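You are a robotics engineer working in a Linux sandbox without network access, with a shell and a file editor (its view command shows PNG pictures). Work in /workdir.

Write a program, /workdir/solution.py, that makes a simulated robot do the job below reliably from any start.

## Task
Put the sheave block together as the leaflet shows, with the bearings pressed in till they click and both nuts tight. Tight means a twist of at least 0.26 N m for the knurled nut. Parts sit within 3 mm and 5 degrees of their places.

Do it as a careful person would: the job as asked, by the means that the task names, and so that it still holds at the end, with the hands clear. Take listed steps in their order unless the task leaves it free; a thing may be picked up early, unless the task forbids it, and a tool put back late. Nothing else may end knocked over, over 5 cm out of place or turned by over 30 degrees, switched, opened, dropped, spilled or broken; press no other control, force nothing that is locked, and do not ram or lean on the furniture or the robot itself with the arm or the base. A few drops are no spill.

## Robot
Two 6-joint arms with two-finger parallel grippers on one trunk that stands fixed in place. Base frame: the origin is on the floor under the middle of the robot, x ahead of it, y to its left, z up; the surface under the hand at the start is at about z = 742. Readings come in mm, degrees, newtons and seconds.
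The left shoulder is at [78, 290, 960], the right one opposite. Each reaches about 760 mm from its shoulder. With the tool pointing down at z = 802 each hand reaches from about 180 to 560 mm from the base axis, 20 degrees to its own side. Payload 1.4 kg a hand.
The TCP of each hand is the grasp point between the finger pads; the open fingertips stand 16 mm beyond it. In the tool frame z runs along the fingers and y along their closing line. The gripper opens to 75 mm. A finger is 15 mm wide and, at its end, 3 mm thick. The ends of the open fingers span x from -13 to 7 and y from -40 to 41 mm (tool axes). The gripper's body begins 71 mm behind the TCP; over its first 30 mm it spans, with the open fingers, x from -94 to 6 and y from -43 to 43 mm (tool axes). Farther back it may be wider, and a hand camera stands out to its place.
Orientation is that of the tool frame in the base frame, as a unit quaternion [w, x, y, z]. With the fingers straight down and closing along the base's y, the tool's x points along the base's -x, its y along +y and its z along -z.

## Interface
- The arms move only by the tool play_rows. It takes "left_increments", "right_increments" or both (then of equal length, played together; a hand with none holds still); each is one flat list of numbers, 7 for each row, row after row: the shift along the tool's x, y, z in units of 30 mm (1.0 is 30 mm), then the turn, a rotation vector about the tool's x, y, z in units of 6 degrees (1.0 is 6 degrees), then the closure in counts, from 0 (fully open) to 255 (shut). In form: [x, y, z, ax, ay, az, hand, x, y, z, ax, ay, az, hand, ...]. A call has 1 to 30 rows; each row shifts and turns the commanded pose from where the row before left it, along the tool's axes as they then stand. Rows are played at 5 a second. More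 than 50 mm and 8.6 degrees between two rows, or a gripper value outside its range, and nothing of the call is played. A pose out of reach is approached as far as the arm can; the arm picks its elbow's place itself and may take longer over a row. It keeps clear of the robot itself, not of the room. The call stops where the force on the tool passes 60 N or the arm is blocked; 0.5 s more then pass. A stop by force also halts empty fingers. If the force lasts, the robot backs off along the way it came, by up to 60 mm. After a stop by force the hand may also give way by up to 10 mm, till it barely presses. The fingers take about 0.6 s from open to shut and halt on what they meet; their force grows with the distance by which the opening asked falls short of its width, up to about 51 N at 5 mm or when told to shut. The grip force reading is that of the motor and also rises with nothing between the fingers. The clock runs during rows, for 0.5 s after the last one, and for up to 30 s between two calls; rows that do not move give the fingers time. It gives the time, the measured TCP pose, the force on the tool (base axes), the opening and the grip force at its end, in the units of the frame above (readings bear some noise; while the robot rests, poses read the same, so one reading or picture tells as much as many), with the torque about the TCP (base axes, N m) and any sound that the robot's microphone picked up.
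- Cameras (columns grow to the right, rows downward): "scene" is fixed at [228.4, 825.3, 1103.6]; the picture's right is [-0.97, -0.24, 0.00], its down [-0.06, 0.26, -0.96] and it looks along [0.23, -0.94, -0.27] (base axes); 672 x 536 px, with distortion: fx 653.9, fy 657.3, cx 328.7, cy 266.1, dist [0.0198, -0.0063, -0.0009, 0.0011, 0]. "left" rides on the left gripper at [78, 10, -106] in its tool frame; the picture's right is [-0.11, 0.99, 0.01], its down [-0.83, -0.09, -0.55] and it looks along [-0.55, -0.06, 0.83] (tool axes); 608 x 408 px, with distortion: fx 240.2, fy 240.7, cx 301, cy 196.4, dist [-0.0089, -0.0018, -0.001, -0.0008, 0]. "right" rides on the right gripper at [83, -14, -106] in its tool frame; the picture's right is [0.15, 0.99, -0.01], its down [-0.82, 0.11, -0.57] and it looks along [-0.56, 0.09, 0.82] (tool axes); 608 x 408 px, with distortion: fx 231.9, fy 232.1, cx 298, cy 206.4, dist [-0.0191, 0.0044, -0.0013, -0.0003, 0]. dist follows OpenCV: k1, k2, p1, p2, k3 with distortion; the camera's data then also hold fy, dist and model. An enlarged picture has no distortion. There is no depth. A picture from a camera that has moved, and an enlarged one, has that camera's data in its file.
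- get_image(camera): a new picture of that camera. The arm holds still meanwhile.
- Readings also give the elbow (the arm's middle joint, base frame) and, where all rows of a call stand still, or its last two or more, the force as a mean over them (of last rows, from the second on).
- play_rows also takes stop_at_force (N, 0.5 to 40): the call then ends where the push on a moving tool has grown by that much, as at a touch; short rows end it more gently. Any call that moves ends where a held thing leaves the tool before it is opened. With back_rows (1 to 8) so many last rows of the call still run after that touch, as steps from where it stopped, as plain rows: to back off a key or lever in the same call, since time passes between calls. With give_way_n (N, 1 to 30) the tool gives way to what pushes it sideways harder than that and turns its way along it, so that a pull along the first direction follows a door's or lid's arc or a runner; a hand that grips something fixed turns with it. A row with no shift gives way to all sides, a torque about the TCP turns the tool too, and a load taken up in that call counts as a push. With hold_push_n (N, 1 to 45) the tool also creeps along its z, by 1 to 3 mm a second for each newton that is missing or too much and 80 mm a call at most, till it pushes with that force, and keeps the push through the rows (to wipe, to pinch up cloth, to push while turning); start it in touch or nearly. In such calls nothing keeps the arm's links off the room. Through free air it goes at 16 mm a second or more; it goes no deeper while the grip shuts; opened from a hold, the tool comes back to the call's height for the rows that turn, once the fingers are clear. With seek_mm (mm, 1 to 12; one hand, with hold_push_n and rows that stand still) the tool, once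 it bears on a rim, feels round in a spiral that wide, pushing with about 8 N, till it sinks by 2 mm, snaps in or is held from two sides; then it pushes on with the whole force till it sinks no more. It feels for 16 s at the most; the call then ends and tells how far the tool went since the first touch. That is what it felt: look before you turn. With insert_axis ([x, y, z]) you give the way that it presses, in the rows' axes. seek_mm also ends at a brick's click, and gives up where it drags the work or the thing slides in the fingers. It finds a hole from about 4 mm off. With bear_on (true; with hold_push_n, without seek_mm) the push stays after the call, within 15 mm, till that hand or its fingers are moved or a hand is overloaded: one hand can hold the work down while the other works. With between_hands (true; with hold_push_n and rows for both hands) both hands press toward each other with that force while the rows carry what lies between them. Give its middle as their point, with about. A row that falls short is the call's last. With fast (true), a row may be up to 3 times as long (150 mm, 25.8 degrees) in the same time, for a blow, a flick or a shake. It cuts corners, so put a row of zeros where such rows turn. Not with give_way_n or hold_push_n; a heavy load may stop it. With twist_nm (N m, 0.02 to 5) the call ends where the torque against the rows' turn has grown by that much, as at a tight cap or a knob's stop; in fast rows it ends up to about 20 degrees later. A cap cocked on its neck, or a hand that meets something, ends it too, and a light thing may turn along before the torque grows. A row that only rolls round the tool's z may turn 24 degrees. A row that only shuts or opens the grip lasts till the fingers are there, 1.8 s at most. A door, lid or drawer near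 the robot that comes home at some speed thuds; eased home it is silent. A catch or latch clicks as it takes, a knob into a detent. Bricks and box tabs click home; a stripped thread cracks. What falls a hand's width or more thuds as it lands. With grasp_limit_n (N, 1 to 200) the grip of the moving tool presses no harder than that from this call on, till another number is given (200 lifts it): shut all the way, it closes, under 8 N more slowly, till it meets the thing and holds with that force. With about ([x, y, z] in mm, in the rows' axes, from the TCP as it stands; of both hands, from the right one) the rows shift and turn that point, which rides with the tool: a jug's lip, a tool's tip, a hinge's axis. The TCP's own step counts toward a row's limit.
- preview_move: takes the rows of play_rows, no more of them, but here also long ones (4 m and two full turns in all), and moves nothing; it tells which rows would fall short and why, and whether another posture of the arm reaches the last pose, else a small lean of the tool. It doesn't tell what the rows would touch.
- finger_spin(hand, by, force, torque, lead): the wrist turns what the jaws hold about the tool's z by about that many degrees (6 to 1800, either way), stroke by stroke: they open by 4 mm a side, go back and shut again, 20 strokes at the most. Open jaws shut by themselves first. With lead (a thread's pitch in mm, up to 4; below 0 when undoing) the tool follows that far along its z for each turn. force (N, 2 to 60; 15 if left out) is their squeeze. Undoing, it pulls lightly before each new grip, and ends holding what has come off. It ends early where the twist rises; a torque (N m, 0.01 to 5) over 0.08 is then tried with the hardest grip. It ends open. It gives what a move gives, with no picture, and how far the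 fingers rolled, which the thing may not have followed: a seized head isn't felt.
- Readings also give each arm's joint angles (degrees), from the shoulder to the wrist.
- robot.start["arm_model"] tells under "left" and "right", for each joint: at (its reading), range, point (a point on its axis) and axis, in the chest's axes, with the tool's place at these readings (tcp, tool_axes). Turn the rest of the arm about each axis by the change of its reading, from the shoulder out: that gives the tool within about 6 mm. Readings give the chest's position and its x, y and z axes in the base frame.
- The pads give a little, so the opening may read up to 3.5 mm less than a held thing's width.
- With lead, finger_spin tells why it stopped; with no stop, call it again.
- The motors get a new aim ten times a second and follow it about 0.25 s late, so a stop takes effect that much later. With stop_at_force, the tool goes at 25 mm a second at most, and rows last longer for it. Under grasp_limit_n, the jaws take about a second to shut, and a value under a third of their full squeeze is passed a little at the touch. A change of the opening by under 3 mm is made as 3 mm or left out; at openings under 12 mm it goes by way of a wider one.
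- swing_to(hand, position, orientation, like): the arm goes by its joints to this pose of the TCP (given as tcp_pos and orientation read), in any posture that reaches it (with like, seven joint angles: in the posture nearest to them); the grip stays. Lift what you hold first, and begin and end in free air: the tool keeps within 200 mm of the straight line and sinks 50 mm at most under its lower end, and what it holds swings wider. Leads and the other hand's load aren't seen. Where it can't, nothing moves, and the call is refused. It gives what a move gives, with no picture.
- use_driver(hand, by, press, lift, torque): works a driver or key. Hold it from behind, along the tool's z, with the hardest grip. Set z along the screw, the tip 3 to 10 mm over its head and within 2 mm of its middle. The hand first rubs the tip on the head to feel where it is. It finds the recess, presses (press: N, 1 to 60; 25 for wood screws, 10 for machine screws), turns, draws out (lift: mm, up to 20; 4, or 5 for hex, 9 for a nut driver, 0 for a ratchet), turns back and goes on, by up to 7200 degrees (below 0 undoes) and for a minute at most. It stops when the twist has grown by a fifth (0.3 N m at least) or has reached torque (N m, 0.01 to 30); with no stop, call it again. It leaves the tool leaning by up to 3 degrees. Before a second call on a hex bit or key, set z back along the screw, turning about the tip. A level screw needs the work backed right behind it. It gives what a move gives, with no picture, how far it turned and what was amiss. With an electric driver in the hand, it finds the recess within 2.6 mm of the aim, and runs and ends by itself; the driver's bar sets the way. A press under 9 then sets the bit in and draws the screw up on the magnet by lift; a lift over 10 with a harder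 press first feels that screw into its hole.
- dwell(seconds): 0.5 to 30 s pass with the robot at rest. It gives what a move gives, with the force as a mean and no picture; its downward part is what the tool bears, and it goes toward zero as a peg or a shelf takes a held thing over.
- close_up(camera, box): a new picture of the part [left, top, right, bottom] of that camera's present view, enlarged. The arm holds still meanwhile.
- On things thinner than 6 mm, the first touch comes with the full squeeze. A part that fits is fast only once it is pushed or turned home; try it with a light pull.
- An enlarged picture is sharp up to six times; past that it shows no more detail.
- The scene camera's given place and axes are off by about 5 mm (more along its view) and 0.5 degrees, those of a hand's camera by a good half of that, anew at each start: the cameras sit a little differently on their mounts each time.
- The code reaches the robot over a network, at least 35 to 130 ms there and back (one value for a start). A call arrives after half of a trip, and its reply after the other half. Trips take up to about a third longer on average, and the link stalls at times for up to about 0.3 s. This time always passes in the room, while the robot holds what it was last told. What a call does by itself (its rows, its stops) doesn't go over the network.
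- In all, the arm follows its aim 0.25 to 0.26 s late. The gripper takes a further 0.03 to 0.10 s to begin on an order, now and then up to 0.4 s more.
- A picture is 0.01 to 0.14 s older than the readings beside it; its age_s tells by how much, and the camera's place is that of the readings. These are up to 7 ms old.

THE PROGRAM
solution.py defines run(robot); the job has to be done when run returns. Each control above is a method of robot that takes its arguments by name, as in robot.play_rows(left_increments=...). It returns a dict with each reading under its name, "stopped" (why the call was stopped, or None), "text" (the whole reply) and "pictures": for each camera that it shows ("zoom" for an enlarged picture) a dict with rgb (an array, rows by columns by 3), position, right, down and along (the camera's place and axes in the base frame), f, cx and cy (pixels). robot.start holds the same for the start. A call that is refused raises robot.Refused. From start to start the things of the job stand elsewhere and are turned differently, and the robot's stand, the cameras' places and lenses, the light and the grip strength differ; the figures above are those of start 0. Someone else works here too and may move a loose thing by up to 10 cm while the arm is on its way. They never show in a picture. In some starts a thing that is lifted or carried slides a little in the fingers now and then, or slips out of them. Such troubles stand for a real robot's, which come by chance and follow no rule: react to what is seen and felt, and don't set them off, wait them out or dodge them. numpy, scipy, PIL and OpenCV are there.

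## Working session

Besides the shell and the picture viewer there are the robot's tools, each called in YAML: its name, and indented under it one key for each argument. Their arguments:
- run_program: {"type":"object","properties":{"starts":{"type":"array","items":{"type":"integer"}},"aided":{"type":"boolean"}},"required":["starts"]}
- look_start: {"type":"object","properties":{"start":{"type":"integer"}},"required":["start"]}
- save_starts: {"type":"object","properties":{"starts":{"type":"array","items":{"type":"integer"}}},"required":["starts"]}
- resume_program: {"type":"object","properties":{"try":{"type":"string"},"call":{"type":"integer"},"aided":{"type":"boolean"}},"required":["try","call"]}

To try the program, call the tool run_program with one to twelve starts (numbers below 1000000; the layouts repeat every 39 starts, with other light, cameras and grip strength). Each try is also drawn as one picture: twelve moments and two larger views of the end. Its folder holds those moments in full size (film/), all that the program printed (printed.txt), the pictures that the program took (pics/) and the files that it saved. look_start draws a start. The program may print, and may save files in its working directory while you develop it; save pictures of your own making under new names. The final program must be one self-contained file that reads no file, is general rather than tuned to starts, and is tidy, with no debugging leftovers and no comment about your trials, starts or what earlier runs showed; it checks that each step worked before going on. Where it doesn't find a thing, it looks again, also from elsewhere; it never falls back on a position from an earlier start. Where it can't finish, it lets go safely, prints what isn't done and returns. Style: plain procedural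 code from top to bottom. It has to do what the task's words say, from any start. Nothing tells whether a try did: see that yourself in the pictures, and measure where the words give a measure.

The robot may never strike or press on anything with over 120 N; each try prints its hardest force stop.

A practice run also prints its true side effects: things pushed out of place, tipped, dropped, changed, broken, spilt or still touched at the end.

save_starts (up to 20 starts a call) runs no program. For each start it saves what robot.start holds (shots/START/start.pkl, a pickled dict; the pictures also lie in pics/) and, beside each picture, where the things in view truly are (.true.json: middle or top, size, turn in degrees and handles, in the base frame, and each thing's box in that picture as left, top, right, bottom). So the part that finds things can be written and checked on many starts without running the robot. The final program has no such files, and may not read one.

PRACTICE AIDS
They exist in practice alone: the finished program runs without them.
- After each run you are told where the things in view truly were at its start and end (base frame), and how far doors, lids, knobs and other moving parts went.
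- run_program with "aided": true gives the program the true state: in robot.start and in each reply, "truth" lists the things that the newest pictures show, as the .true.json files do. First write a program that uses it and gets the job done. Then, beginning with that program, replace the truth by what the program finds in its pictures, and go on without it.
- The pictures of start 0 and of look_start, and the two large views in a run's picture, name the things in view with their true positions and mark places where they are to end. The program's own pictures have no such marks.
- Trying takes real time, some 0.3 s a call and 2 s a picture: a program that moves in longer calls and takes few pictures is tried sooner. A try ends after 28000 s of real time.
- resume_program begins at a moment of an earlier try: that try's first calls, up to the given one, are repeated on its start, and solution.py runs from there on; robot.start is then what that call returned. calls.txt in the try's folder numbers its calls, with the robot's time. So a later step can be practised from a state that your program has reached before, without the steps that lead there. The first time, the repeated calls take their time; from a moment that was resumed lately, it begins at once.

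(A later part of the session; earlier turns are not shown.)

```bash
cd /workdir && sed -n 560,1130p solution.py
```

```text
def in_picture(view, pixels, border=4):
    height, width = view["free"].shape
    x, y = np.moveaxis(np.round(pixels).astype(int), -1, 0)
    inside = (x >= border) & (y >= border) & (x < width - border) & (y < height - border)
    return inside & (view["free"][y.clip(0, height - 1), x.clip(0, width - 1)] > 0)


def seen_edges(view, thing, pose, others):
    """The thing's visible edges at this pose: pixels, normals, and how they move with the pose."""
    eye, axes = view["camera"][:3, 3], view["camera"][:3, :3]
    samples = shape_edges(thing["shape"], apply(invert(pose), eye), 4 / scale_of(view, pose))
    points = apply(pose, samples[:, :3])
    shown = in_picture(view, project(view, points)) & ((points - eye) @ axes[:, 2] > 20)
    shown &= ~hidden_by(dict(thing, pose=pose), points, eye, -0.1)
    for other in others:
        if other is not thing:
            shown &= ~hidden_by(other, points, eye, 0.8)
    points, along = points[shown], samples[shown, 3:] @ pose[:3, :3].T
    local = (points - eye) @ axes
    flow = axes.T[:2] - (local[:, :2] / local[:, 2:])[:, :, None] * axes[:, 2]
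    flow *= (view["f"] / local[:, 2])[:, None, None]
    normals = unit(np.einsum("nij,nj->ni", flow, along))[:, ::-1] * (1, -1)
    flow = np.concatenate([flow, np.cross((points - pose[:3, 3])[:, None], flow)], axis=2)
    return project(view, points), normals, flow @ np.kron(np.eye(2), pose[:3, :3])


def edge_field(rgb, blur, faint=0.012):
    """Edges as complex numbers: twice the angle of their normal, and a size of up to 1."""
    smooth = cv2.GaussianBlur(np.log(rgb.astype(np.float32) + 25), (0, 0), blur)
    dx, dy = (cv2.Sobel(smooth, -1, 1 - k, k, scale=blur / 8) for k in (0, 1))
    xx, xy, yy = (cv2.transform(a * b, np.full((1, 3), 1 / 3)) for a, b in ((dx, dx), (dx, dy), (dy, dy)))
    return (xx - yy + 2j * xy) / (xx + yy + faint**2)


def search_pose(views, thing, others, changes, grain):
    """The best of these small changes of the thing's pose, which lie about `grain` mm apart."""
    scores = np.zeros(len(changes))
    for view in views:
        pixels, normals, flow = seen_edges(view, thing, thing["pose"], others)
        if not len(pixels):
            continue
        keep = slice(None, None, 1 + len(pixels) // 300)
        blur = max(1.0, 0.35 * grain * scale_of(view, thing["pose"]))
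        field = edge_field(view["rgb"], blur) * view["free"]
        field = np.pad(field[1:-1, 1:-1], 1)
        for pixel, normal, slope in zip(pixels[keep], normals[keep], flow[keep]):
            x, y = (pixel[:, None] + 0.5 + slope @ changes.T).astype(int)
            found = field[y.clip(0, field.shape[0] - 1), x.clip(0, field.shape[1] - 1)]
            scores += np.real((normal @ (1, -1j)) ** 2 * found)
    return thing["pose"] @ small_pose(changes[np.argmax(scores)])


def best_fit(view, thing, others, poses, changes, spread):
    """The best of the fits that begin with a search round each of these poses, and its share of edges."""
    others, fits = [other for other in others if other is not thing], []
    for pose in poses:
        guess = dict(thing, pose=pose)
        found = search_pose([view], guess, others, changes, max(0.8, np.ptp(changes[:, :3]) / 20))
        fits.append(refine_pose([view], guess, others, found, spread, (5, 3, 2, 1.5, 1, 1))[:2])
    return max(fits, key=lambda fit: fit[1])


def grid(*spans):
    """All combinations of values; each span is (reach, step), or 0 for no change."""
    axes = [np.arange(-int(s[0] / s[1]), int(s[0] / s[1]) + 1) * s[1] if s else [0.0] for s in spans]
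    return np.stack(np.meshgrid(*axes, indexing="ij"), axis=-1).reshape(-1, len(spans))


def nearest_edges(view, pixels, normals, reach):
    """How far along each normal the picture has an edge, and how clear it is, from 0 to 1."""
    steps = np.arange(-int(2 * reach) - 2, int(2 * reach) + 3)
    low, high = (np.int32(bound(pixels, axis=0) + bound(steps) + pad).clip(0) for bound, pad in ((np.min, -5), (np.max, 6)))
    smooth = cv2.GaussianBlur(view["rgb"][low[1]:high[1], low[0]:high[0]].astype(np.float32), (0, 0), 0.7)
    spots = (pixels - low)[:, None] + steps[:, None] * normals[:, None]
    sideways = (normals[:, ::-1] * (1, -1))[:, None]
    strips = [cv2.remap(smooth, (spots + side * sideways).astype(np.float32), None,
                        cv2.INTER_LINEAR, borderMode=cv2.BORDER_REPLICATE) for side in (-1.5, 0, 1.5)]
    mean = sum(strips) / 3
    across = np.linalg.norm(mean[:, 2:] - mean[:, :-2], axis=2) / 2
    along = np.linalg.norm(strips[2] - strips[0], axis=2)[:, 2:-2] / 3
    left, peak, right = across[:, :-2], across[:, 1:-1], across[:, 2:]
    faint = 0.025 * (mean[:, 2:-2].mean(axis=2) + 25)
    clear = peak**2 / (peak**2 + 4 * along**2 + faint**2) * (peak >= left) * (peak > right)
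    offsets = steps[2:-2] + np.clip(0.5 * (right - left) / (2 * peak - left - right + 1e-6), -1, 1)
    best = np.arange(len(pixels)), np.argmax(clear * peak**0.3 * np.exp(-0.5 * (offsets / reach) ** 2), 1)
    return offsets[best], clear[best]


def refine_pose(views, thing, others, pose, spread, reaches=(3, 2, 1.5, 1, 1)):
    """Fits the pose to the edges, within about `spread` of the one that the thing is thought to have.

    Gives the pose, the share of its edges that were found, and the inverse of its covariance.
    """
    trust, share = np.diag(np.asarray(spread, float) ** -2), 0.0
    certainty = trust
    for reach in reaches:
        offsets, clear, slopes = np.zeros(0), np.zeros(0), np.zeros((0, 6))
        for view in views:
            pixels, normals, flow = seen_edges(view, thing, pose, others)
            if len(pixels):
                coarse = max(1.0, 0.2 * scale_of(view, pose))
                found = nearest_edges(view, pixels, normals, reach * coarse)
                offsets, clear = np.r_[offsets, found[0] / coarse], np.r_[clear, found[1]]
                slopes = np.vstack([slopes, np.einsum("ni,nij->nj", normals, flow) / coarse])
        gone, step = six_of(invert(thing["pose"]) @ pose), np.zeros(6)
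        for _ in range(4):
            fit = clear / (1 + ((offsets - slopes @ step) / reach) ** 2) ** 2
            certainty = (slopes.T * fit) @ slopes / EDGE_NOISE**2 + trust
            step = np.linalg.solve(certainty, (slopes.T * fit) @ offsets / EDGE_NOISE**2 - trust @ gone)
        pose = pose @ small_pose(step)
        share = np.sum(clear * (np.abs(offsets - slopes @ step) < 1.3)) / max(len(clear), 25)
    return pose, share, certainty


# ---------------------------------------------------------------- calibration
def find_fingertips(arm, views):
    """Finds how the camera sits on the hand, from pictures of the open fingers on varied grounds."""
    view = dict(views[0], rgb=np.uint8(np.mean([v["rgb"] for v in views], axis=0)),
                free=views[0]["filled"])
    outline = ([(back, 0, z) for z, back, _ in FINGER[3::-1]] + [(FINGER_FRONT, 0, FINGER[0][0])]
               + [(FINGER_FRONT, thick, z) for z, _, thick in FINGER[:3]])
    lines = [[(x, side * (view["gap"] / 2 + y), z) for x, y, z in outline] for side in (-1, 1)]
    fingers = {"shape": {"lines": lines}, "pose": view["tool"]}
    shifts = grid((11, 0.7), (11, 0.7), (21, 1.5)) @ arm["mount"][:3, :3].T
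    pose = search_pose([view], fingers, [], np.c_[shifts, 0 * shifts], 1.5)
    pose, share, certainty = refine_pose([view], fingers, [], pose, ERROR_SPREAD[MOUNT_ERRORS],
                                         (8, 6, 4, 3, 2, 1.5, 1, 1))
    if share < 0.7:
        raise Trouble(f"the {arm['name']} camera does not show the fingertips")

    def mount_error(change):
        return six_of(invert(arm["mount"]) @ invert(pose @ small_pose(change)) @ view["camera"])

    found = mount_error(np.zeros(6))
    back = np.linalg.inv([(mount_error(nudge) - found) / 1e-4 for nudge in np.eye(6) * 1e-4])
    arm["errors"][MOUNT_ERRORS] = arm["prior"][0][MOUNT_ERRORS] = found
    arm["prior"][1][MOUNT_ERRORS, MOUNT_ERRORS] = back @ certainty @ back.T
    arm["blur"] = 0.004


def features(view):
    """Rays to the picture's keypoints, in the camera's frame, and their descriptors."""
    if "features" not in view:
        grey = cv2.cvtColor(view["rgb"], cv2.COLOR_RGB2GRAY)
        mask = cv2.erode(view["free"], np.ones((9, 9), np.uint8))
        points, words = cv2.SIFT_create(1000, contrastThreshold=0.025).detectAndCompute(grey, mask)
        pixels = np.array([point.pt for point in points]).reshape(-1, 2) - 0.25
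        rays = np.c_[(pixels - view["centre"]) / view["f"], np.ones(len(pixels))]
        words = np.zeros((0, 128), np.float32) if words is None else words
        view["features"] = rays, unit(np.sqrt(words)).astype(np.float32)
    return view["features"]


def match_views(first, second):
    """Pairs of rays that point at the same spots from two places."""
    (rays_a, words_a), (rays_b, words_b) = features(first), features(second)
    if min(len(rays_a), len(rays_b)) < 20:
        return (), ()
    likeness = words_a @ words_b.T
    rows, best = np.arange(len(likeness)), likeness.argmax(axis=1)
    mutual, top = likeness.argmax(axis=0)[best] == rows, likeness[rows, best].copy()
    likeness[rows, best] = 0
    clear = mutual & (1 - top < 0.6 * (1 - likeness.max(axis=1)))
    if clear.sum() < 15:
        return (), ()
    a, b = rays_a[clear], rays_b[best[clear]]
    _, good = cv2.findEssentialMat(a[:, :2], b[:, :2], np.eye(3), cv2.RANSAC, 0.99,
                                   1.2 / min(first["f"], second["f"]), 200)
    if good is None or good.sum() < 12:
        return (), ()
    chosen = np.flatnonzero(good)
    chosen = chosen[::1 + len(chosen) // 60]
    return unit(a[chosen]), unit(b[chosen])


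def ray_misses(cameras_a, rays_a, cameras_b, rays_b, heights):
    """The angles by which pairs of rays fail to meet, and to meet at their known heights."""
    a = np.einsum("nij,nj->ni", cameras_a[:, :3, :3], rays_a)
    b = np.einsum("nij,nj->ni", cameras_b[:, :3, :3], rays_b)
    eye_a, eye_b = cameras_a[:, :3, 3], cameras_b[:, :3, 3]
    plane_a, plane_b = np.cross(unit(eye_b - eye_a), a), np.cross(unit(eye_b - eye_a), b)
    gaps = np.sum(plane_a * b, axis=1) / np.sqrt(np.sum(plane_a**2 + plane_b**2, axis=1))
    far_a, far_b = (heights - eye_a[:, 2]) / a[:, 2], (heights - eye_b[:, 2]) / b[:, 2]
    apart = eye_a + far_a[:, None] * a - eye_b - far_b[:, None] * b
    apart = np.sum(apart * unit(np.cross(plane_a, UP)), axis=1)
    return np.where(np.isnan(heights), gaps, apart / np.hypot(far_a / a[:, 2], far_b / b[:, 2]))


def link_views(job, view):
    """Adds a wide picture, and what it has in common with the earlier ones, to the calibration."""
    for other in job["stations"]:
        apart = np.linalg.norm(view["camera"][:3, 3] - other["camera"][:3, 3])
        for a, b in zip(*(match_views(view, other) if apart > 30 else ((), ()))):
            job["links"].append([len(job["stations"]), other["station"], *a, *b, np.nan])
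    view["station"] = len(job["stations"])
    job["stations"].append(view)


def calibrate(job, more_links=()):
    """Finds the errors of both arms, and the table's height, such that all the linked rays meet.

    A link holds two stations, a ray from each, and the spot's height over the table, if known.
    """
    views, links = job["stations"], np.array([*job["links"], *more_links])
    if len(links) < 200:
        raise Trouble("the pictures have too little in common to calibrate the arms")
    i, j, a, b = links[:, 0].astype(int), links[:, 1].astype(int), links[:, 2:5], links[:, 5:8]
    shared, rows = 2 * len(ERROR_MEAN) + 1, np.arange(len(links))

    def cameras_at(values):
        errors = dict(zip(("left", "right"), values[1:shared].reshape(2, -1)))
        return np.array([true_pose(v["arm"], v["q"], v["play"], errors[v["arm"]["name"]])
                         @ v["arm"]["mount"] @ small_pose(errors[v["arm"]["name"]][MOUNT_ERRORS])
                         @ small_pose(stray) for v, stray in zip(views, values[shared:].reshape(-1, 6))])

    strays = np.tile(CAMERA_STRAY, len(views))
    values = np.hstack([job["table"], *(arm["errors"] for arm in job["arms"]), 0 * strays])
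    mean = np.hstack([job["table"], *(arm["prior"][0] for arm in job["arms"]), 0 * strays])
    trust = block_diag(0.01, *(arm["prior"][1] for arm in job["arms"]), np.diag(strays**-2))
    for noise in (0.03, 0.02, 0.01, 0.005, 0.003, 0.002, 0.001, 0.001, 0.001):
        cameras, heights = cameras_at(values), values[0] + links[:, 8]
        misses = ray_misses(cameras[i], a, cameras[j], b, heights)
        slopes = np.zeros((len(links), len(values)))
        for k, nudge in enumerate(np.eye(shared, len(values)) * 1e-5):
            moved = cameras_at(values + nudge)
            slopes[:, k] = ray_misses(moved[i], a, moved[j], b, heights + nudge[0]) - misses
        for k, nudge in enumerate(np.eye(6) * 1e-5, shared):
            moved = cameras @ small_pose(nudge)
            slopes[rows, k + 6 * i] = ray_misses(moved[i], a, cameras[j], b, heights) - misses
            slopes[rows, k + 6 * j] = ray_misses(cameras[i], a, moved[j], b, heights) - misses
        slopes /= 1e-5
        weighted = slopes.T / (noise**2 + misses**2)
        values -= np.linalg.solve(weighted @ slopes + trust, weighted @ misses + trust @ (values - mean))
    if np.median(np.abs(misses)) > 0.15 * DEG:
        raise Trouble("the pictures do not agree with the arms' readings")
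    job["table"] = values[0]
    for arm, errors in zip(job["arms"], values[1:shared].reshape(2, -1)):
        arm["errors"] = errors
    for view in views + job["views"]:
        place_view(view)
    return misses, values[shared:].reshape(-1, 6)


# ---------------------------------------------------------------- finding the parts
def height_of(thing):
    return max(solid[-1] for key in ("drums", "slabs", "rings") for solid in thing["shape"].get(key, []))


def outline_of(thing):
    return apply(thing["pose"], shape_edges(thing["shape"], (0, 999, 0), 4)[:, :3])


def views_of(views, thing):
    """The pictures that show the thing best, one from each station, the nearest first."""
    place, best = thing["pose"][:3, 3], {}

    def off_centre(view):
        return np.linalg.norm(2 * project(view, place) - view["free"].shape[::-1])

    def distance(view):
        return np.linalg.norm(view["camera"][:3, 3] - place)

    for view in sorted(views, key=off_centre):
        if distance(view) < 750 and in_picture(view, project(view, place), 15):
            best.setdefault(view["station"], view)
    return sorted(best.values(), key=distance)


def part_links(job):
    """Links for the calibration, from the tops of round parts whose height over the table is known."""
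    links = []
    for thing in job["things"]:
        rays = []
        for view in views_of(job["views"], thing) if "slabs" not in thing["shape"] else []:
            pose, share, _ = refine_pose([view], thing, job["things"], thing["pose"], [3, 3] + [1e-4] * 4)
            if share > 0.55:
                rays.append((view["station"], unit(apply(invert(view["camera"]) @ pose, height_of(thing) * UP))))
< truncated lines 279-293 >
...ER_LINEAR | cv2.WARP_INVERSE_MAP)
                     for image in (view["rgb"], view["free"]))
        ahead = warp[2, 0] * columns + warp[2, 1] * rows + warp[2, 2] > 0
        free = cv2.erode(free, np.ones((7, 7), np.uint8)) * ahead
        x, y, width, height = cv2.boundingRect(free)
        box = np.s_[y:y + height, x:x + width]
        if width:
            field[box] += edge_field(rgb[box], 0.9) * free[box]
            seen[box] += free[box]
    eye = (views[0]["camera"][:3, 3] - (*MAP_CORNER, level)) / step
    weight = (seen > 0) * eye[2] ** 2 / (eye[2] ** 2 + (columns - eye[0]) ** 2 + (rows - eye[1]) ** 2)
    field *= weight / np.maximum(seen, 1)
    return {"image": np.uint8(128.5 + 127 * np.dstack([field.real, field.imag, weight.astype(np.float32)])),
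            "eye": eye, "level": level, "step": step}


def top_views(job, views, step):
    return [top_view([view for view in views if view["station"] == station], job["table"] + 12, step)
            for station in {view["station"] for view in views}]


def edges_at(maps, level):
    """The edges on which the stations' top views agree at this height, as two planes."""
    total = np.full(maps[0]["image"].shape, -128 * len(maps), np.int16)
    for top in maps:
        scale = 1 - (level - top["level"]) / top["step"] / top["eye"][2]
        warp = np.c_[scale * np.eye(2), (1 - scale) * top["eye"][:2]]
        total += cv2.warpAffine(top["image"], warp, top["image"].shape[1::-1], borderValue=(128, 128, 128))
    return [total[..., k] / (total[..., 2] + np.float32(38)) for k in (0, 1)]


def outline_scores(edges, samples, step):
    """How well an outline, given as points with directions, fits the edges at each spot."""
    cells = np.round(samples[:, :2] / step).astype(int)
    half = abs(cells).max(axis=0)
    kernel = np.zeros(2 * half[::-1] + 1, np.complex64)
    np.add.at(kernel, tuple((cells + half).T[::-1]), -(unit(samples[:, 3:5]) @ (1, 1j)) ** 2 / len(samples))
    return sum(cv2.filter2D(plane, -1, part.copy()) for plane, part in zip(edges, (kernel.real, kernel.imag)))


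def guess_places(maps, kind, feet, count):
    """The likeliest poses of a thing of this kind that stands at one of these heights."""
    shape, step = SHAPES[kind], maps[0]["step"]
    samples = shape_edges(shape, (0, 999, 0), 0.5)
    level = CLEAREST_LEVEL.get(kind, samples[:, 2].max())
    samples = samples[(abs(samples[:, 2] - level) < 2.1) & (samples[:, 5] == 0)]
    yaws = np.arange(-40, 41) if "lines" in shape else np.arange(0, 180, 3 if "slabs" in shape else 180)
    options, best, chosen = [], -1.0, 0
    for foot in feet:
        edges = edges_at(maps, foot + np.median(samples[:, 2]))
        for yaw in yaws * DEG:
            scores = outline_scores(edges, samples @ np.kron(np.eye(2), turn("z", -yaw)), step)
            best, chosen = np.maximum(best, scores), np.where(scores > best, np.int16(len(options)), chosen)
            options.append(make_pose(foot * UP, turn("z", yaw)))
    rows, columns = np.nonzero((best == cv2.dilate(best, np.ones((15, 15), np.uint8))) & (best > 0.05))
    places = np.c_[MAP_CORNER + step * np.c_[columns, rows], 0 * rows]
    return [{"kind": kind, "shape": shape, "pose": shifted(options[chosen[rows[k], columns[k]]], places[k])}
            for k in np.argsort(-best[rows, columns])[:count]]


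def guess_block(job, maps):
    """The likeliest poses of the wall plate with all that is on it: by its outline, its cover's, or as before."""
    plate, guesses = job["plate"], guess_places(maps, "plate", [job["table"]], 8)
    for _, _, bottom, _ in plate["shape"]["slabs"][1:]:
        guesses += guess_places(maps, "cover", [job["table"] + bottom], 8)
    poses = [make_pose([*guess["pose"][:2, 3], job["table"]],
                       turn("z", yaw_of(plate["pose"]) + wrap(yaw_of(guess["pose"]) - yaw_of(plate["pose"]), np.pi)))
             for guess in guesses + [plate]]
    return [dict(plate, pose=pose) for pose in poses]


def find_stands(job):
    """The tall cardboard stands, which the hands have to keep clear of."""
    views, stands = job["stations"], []
    maps = top_views(job, views, 4.0)
    for kind, count, enough in (("stand", 12, 0.54), ("leaflet", 24, 0.62)):
        guesses = guess_places(maps, kind, [job["table"]], count)
        for guess in guesses:
            guess["pose"] = search_pose(views, guess, [], grid((8, 4), (200, 5), 0, 0, 0, (0.02, 0.02)), 5)
            guess["pose"], guess["share"], _ = refine_pose(views, guess, [], guess["pose"], [50, 50, 3, 1e-4, 1e-4, 1])
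        for guess in sorted(guesses, key=lambda g: -g["share"]):
            apart = [np.linalg.norm((guess["pose"] - stand["pose"])[:2, 3]) for stand in stands]
            if guess["share"] > enough and min(apart, default=999) > 300:
                stands.append(dict(guess, rest=0))
    return stands


def points_on(stands):
    points = [apply(stand["pose"], shape_edges(stand["shape"], UP, 12)[:, :3] * (1, share, 1))
              for stand in stands for share in np.linspace(0, 1, 15)]
    return np.unique(np.round(np.vstack([np.zeros((0, 3)), *points]) / 6), axis=0) * 6


def refit(job, views, thing):
    """Sets a thing at its height over the table, and finds it again near where it was thought to be."""
    thing["pose"][2, 3] = job["table"] + thing["rest"]
    pose = search_pose(views, thing, job["things"], grid((16, 2), (16, 2), 0, 0, 0, 0), 2)
    thing["pose"] = refine_pose(views, thing, job["things"], pose, [50, 50, 0.1, 1e-4, 1e-4, 0.05])[0]


def looks_right(views, thing):
    """Whether the thing's top, beside its first hole, is about as bright as that of its kind."""
    x, y, radius, z = thing["shape"].get("rings", [(0, 0, 8, 8)])[0]
    points, values = apply(thing["pose"], ring_samples(x, y, 1.6 * radius, z, 2)[:, :3]), [0]
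    for view in views:
        pixels = project(view, points)
        values += list(view["rgb"][tuple(np.int32(pixels[in_picture(view, pixels)] + 0.5).T[::-1])].max(axis=1))
    return np.median(values) < 170 if thing["kind"] in ("plate", "roller", "nut") else np.median(values) > 60


def stands_over(thing, place, margin):
    return hidden_by(thing, [place + 200 * UP], [place - 200 * UP], margin)[0]


def find_kind(job, maps, kind, count, found, doubt):
    """Adds up to `count` things of a kind to those found; the table's height is known within `doubt`."""
    rests = np.array(RESTS.get(kind, (0, BOARD_THICKNESS)))
    feet = job["table"] + np.add.outer(rests, grid((doubt, 2.7 * maps[0]["step"]))).ravel()
    boards, guesses = [thing for thing in found if thing["kind"] == "board"], []
    known = kind == "plate" and "plate" in job
    for guess in guess_block(job, maps) if known else guess_places(maps, kind, feet, 8 + 2 * count):
        place, views = guess["pose"][:3, 3], views_of(job["views"], guess)[:5]
        possible = rests
        if boards and "slabs" not in guess["shape"]:
            possible = rests[(rests > 0) == stands_over(boards[0], place, 0)]
        guess["rest"] = possible[np.argmin(abs(place[2] - job["table"] - possible))]
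        level = dict(guess, pose=shifted(guess["pose"], (job["table"] + guess["rest"] - place[2]) * UP))
        guess["pose"] = refine_pose(views, level, found, guess["pose"], [5, 5, doubt / 2, 1e-4, 1e-4, 0.05],
                                    (6, 4, 3, 2, 2))[0]
        guess["share"] = np.mean([refine_pose([view], guess, found, guess["pose"], [1, 1] + [1e-4] * 4, (2, 1.5, 1))[1]
                                  for view in views] or 0)
        off_level = abs(guess["pose"][2, 3] - job["table"] - guess["rest"])
        if len(views) > 1 and guess["share"] > POSSIBLE and off_level < doubt + 2:
            if known or looks_right(views, guess):
                guesses.append(guess)
    for guess in sorted(guesses, key=lambda g: -g["share"]):
        others = [thing for thing in found if thing["kind"] != "board" or kind == "board"]
        if count and not any(stands_over(other, guess["pose"][:3, 3], 3) for other in others):
            found.append(guess)
            count -= 1


def wanted(job):
    """How many loose things there should be of each kind, in the order in which they are told apart."""
    counts = dict.fromkeys(("plate", "board", "cover", "sheave", "pillar", "roller", "nut", "bearing", "washer",
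                            "spacer"), 0)
    counts.update(plate=1, board=1)
    for kind, posts, _ in job["todo"]:
        counts[kind] += len(posts)
    if job["placed"]:
        counts[job["placed"]["kind"]] -= 1
    return counts


def find_things(job):
    """All the loose things that the enlarged pictures from the lookouts show, the wall plate first."""
    coarse, fine, found = top_views(job, job["views"], 3.0), top_views(job, job["views"], 1.2), []
    for kind, count in wanted(job).items():
        first = kind == "plate" and "plate" not in job      # it tells the table's height
        if count:
            find_kind(job, coarse if "slabs" in SHAPES[kind] else fine, kind, count, found, 20 if first else 4)
        if first and found:
            job["table"] = found[0]["pose"][2, 3]
    return found


# ---------------------------------------------------------------- choosing how to hold a part
def obstacles(job, place, but):
    """Points on all that stands near this place, but for one thing."""
    points = np.vstack([job["clutter"]] + [outline_of(thing) for thing in job["things"] if thing is not but])
    return points[np.linalg.norm(points[:, :2] - place[:2], axis=1) < 260]


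def clearance(job, arm, tool, gaps, points):
    """The hand's distance from these points, while the opening goes from one gap to the other."""
    x, y, z = apply(invert(tool), points).T
    levels, backs, thicks = np.array(FINGER[::-1]).T
    eye = arm["mount"][:3, 3]
    outside = np.array([
        [np.maximum(0.75 * (np.interp(z, levels, backs) - x), x - FINGER_FRONT),
         np.maximum(gaps[0] / 2 - abs(y), abs(y) - gaps[1] / 2 - np.interp(z, levels, thicks)),
         np.maximum(z - levels[-1], levels[0] - z)],
        [abs(x + 44) - 54, abs(y) - 47, abs(z + 95) - 38],
        [np.hypot(x + 44, y) - 80, -99 + 0 * y, abs(z + 180) - 55],
        [abs(x - eye[0] / 2) - eye[0] / 2, abs(y - eye[1]) - 12, abs(z - eye[2] + 10) - 15],
        [np.sqrt((x - eye[0] - 6) ** 2 + (y - eye[1]) ** 2 + (z - eye[2] + 10) ** 2) - 25,
         -99 + 0 * y, -99 + 0 * y]])
    distances = np.linalg.norm(np.maximum(outside, 0), axis=1) + np.minimum(outside.max(axis=1), 0)
    return distances.min(initial=apply(tool, eye)[2] - 25 - job["table"])


def hidden(arm, tool, points):
    """Whether any of these points stands between the hand's camera and its pinch."""
    eye = arm["mount"][:3, 3]
    sight, local = unit(PINCH - eye), apply(invert(tool), points) - eye
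    between = (local @ sight > 0) & (local @ sight < np.linalg.norm(PINCH - eye) - 15)
    return np.any(between & (np.linalg.norm(np.cross(local, sight), axis=1) < 9))


def opening_for(thing):
    return min(GRIPS[thing["kind"]][0] + 12, FULL_GAP - 2)


def grip_pose(thing, pose, heading, tilt, along=0.0):
    return hand_pose(apply(pose, [along, 0, GRIPS[thing["kind"]][1]]), heading, tilt)


def best_heading(job, arm, thing, pose, tilt, along, points, fine):
    """The cost of the best way to hold the thing at this pose with this tilt, and its heading.

    Fine work needs a well bent elbow, and room to come straight down.
    """
    bearing, best = bearing_from(arm, pose[:3, 3]), (np.inf, 0.0)
    headings = bearing + np.arange(-100, 101, 10) * DEG
    if thing["kind"] == "cover":
        headings = wrap(yaw_of(pose) + np.array([0, np.pi]))
    for heading in headings[np.argsort(abs(headings - bearing))]:
        tool = grip_pose(thing, pose, heading, tilt, along)
        above = shifted(tool, (job["table"] + CARRY_HEIGHT - pose[2, 3]) * UP)
        bend = elbow_at(arm, above if fine else tool) / DEG - (35 if fine else 20)
        cost = 0.5 * abs(heading - bearing) + 3 * np.exp(-bend / 13)
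        cost += sum(3 * np.exp(-abs(heading - failed) / (25 * DEG)) for failed in thing.get("failed", []))
        if bend < 0 or cost > best[0]:
            continue
        above = within_reach(arm, above)
        room = min(joint_room(arm, tool), joint_room(arm, above))
        cost += 3 * np.exp(-room / (5 * DEG))
        if room > 0 and cost < best[0]:
            gaps = max(GRIPS[thing["kind"]][0], 14), opening_for(thing)
            free = min(clearance(job, arm, at, gaps, points) for at in (tool, above))
            if free > 1:
                cost += 4 * (not fine and hidden(arm, tool, points))
                best = min(best, (cost + 10 * np.exp(-free / 3), heading))
    return best


def plan_carry(job, thing, goal):
    """The cheapest way to take the thing from where it is to the goal with one hand."""
    here, there = (obstacles(job, pose[:3, 3], thing) for pose in (thing["pose"], goal))
    best = {"cost": np.inf}
    for arm, tilt, along in product(job["arms"], TILTS, (0, -15, 15, -27, 27)):
        cost = ((tilt - TILTS[0]) / (16 * DEG)) ** 2 + abs(along) / 15
        if cost < best["cost"] and (thing["kind"] == "cover" or not along):
            take = best_heading(job, arm, thing, thing["pose"], tilt, along, here, False)
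            put = best_heading(job, arm, thing, goal, tilt, along, there, True) if take[0] < 99 else take
            if cost + take[0] + put[0] < best["cost"]:
                best = {"cost": cost + take[0] + put[0], "arm": arm, "tilt": tilt,
                        "along": along, "take": take[1], "put": put[1], "thing": thing}
    return best


def plan_step(job, kind, posts, seat):
    """Which part goes on which post next, so that the other post is left an easy part too."""
    things = [thing for thing in job["things"] if thing["kind"] == kind]
    if not things:
        job["stale"] = True
        raise Trouble(f"no loose {kind} is to be seen")
    plans = [dict(plan_carry(job, thing, job["plate"]["pose"] @ make_pose((post[0], 0, seat))),
                  thing=thing, post=post) for thing in things for post in posts]

    def both(plan):
        rest = [min(other["cost"], 20) for other in plans
                if other["thing"] is not plan["thing"] and other["post"] != plan["post"]]
        return 1.1 * min(plan["cost"], 20) + min(rest, default=0)

    return min(plans, key=both)


def free_spots(job, thing):
    """Poses on the table, where parts have stood, that have room for this one."""
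    return [make_pose(spot, thing["pose"][:3, :3]) for spot in job["spots"]
            if np.linalg.norm((obstacles(job, spot, thing) - spot)[:, :2], axis=1).min(initial=99)
            > GRIPS[thing["kind"]][0] / 2 + 8]


def plan_relay(job, thing, goal):
    """The best way to a free spot from which the thing can be taken on to its goal."""
    best = {"cost": np.inf}
    for pose in free_spots(job, thing):
```

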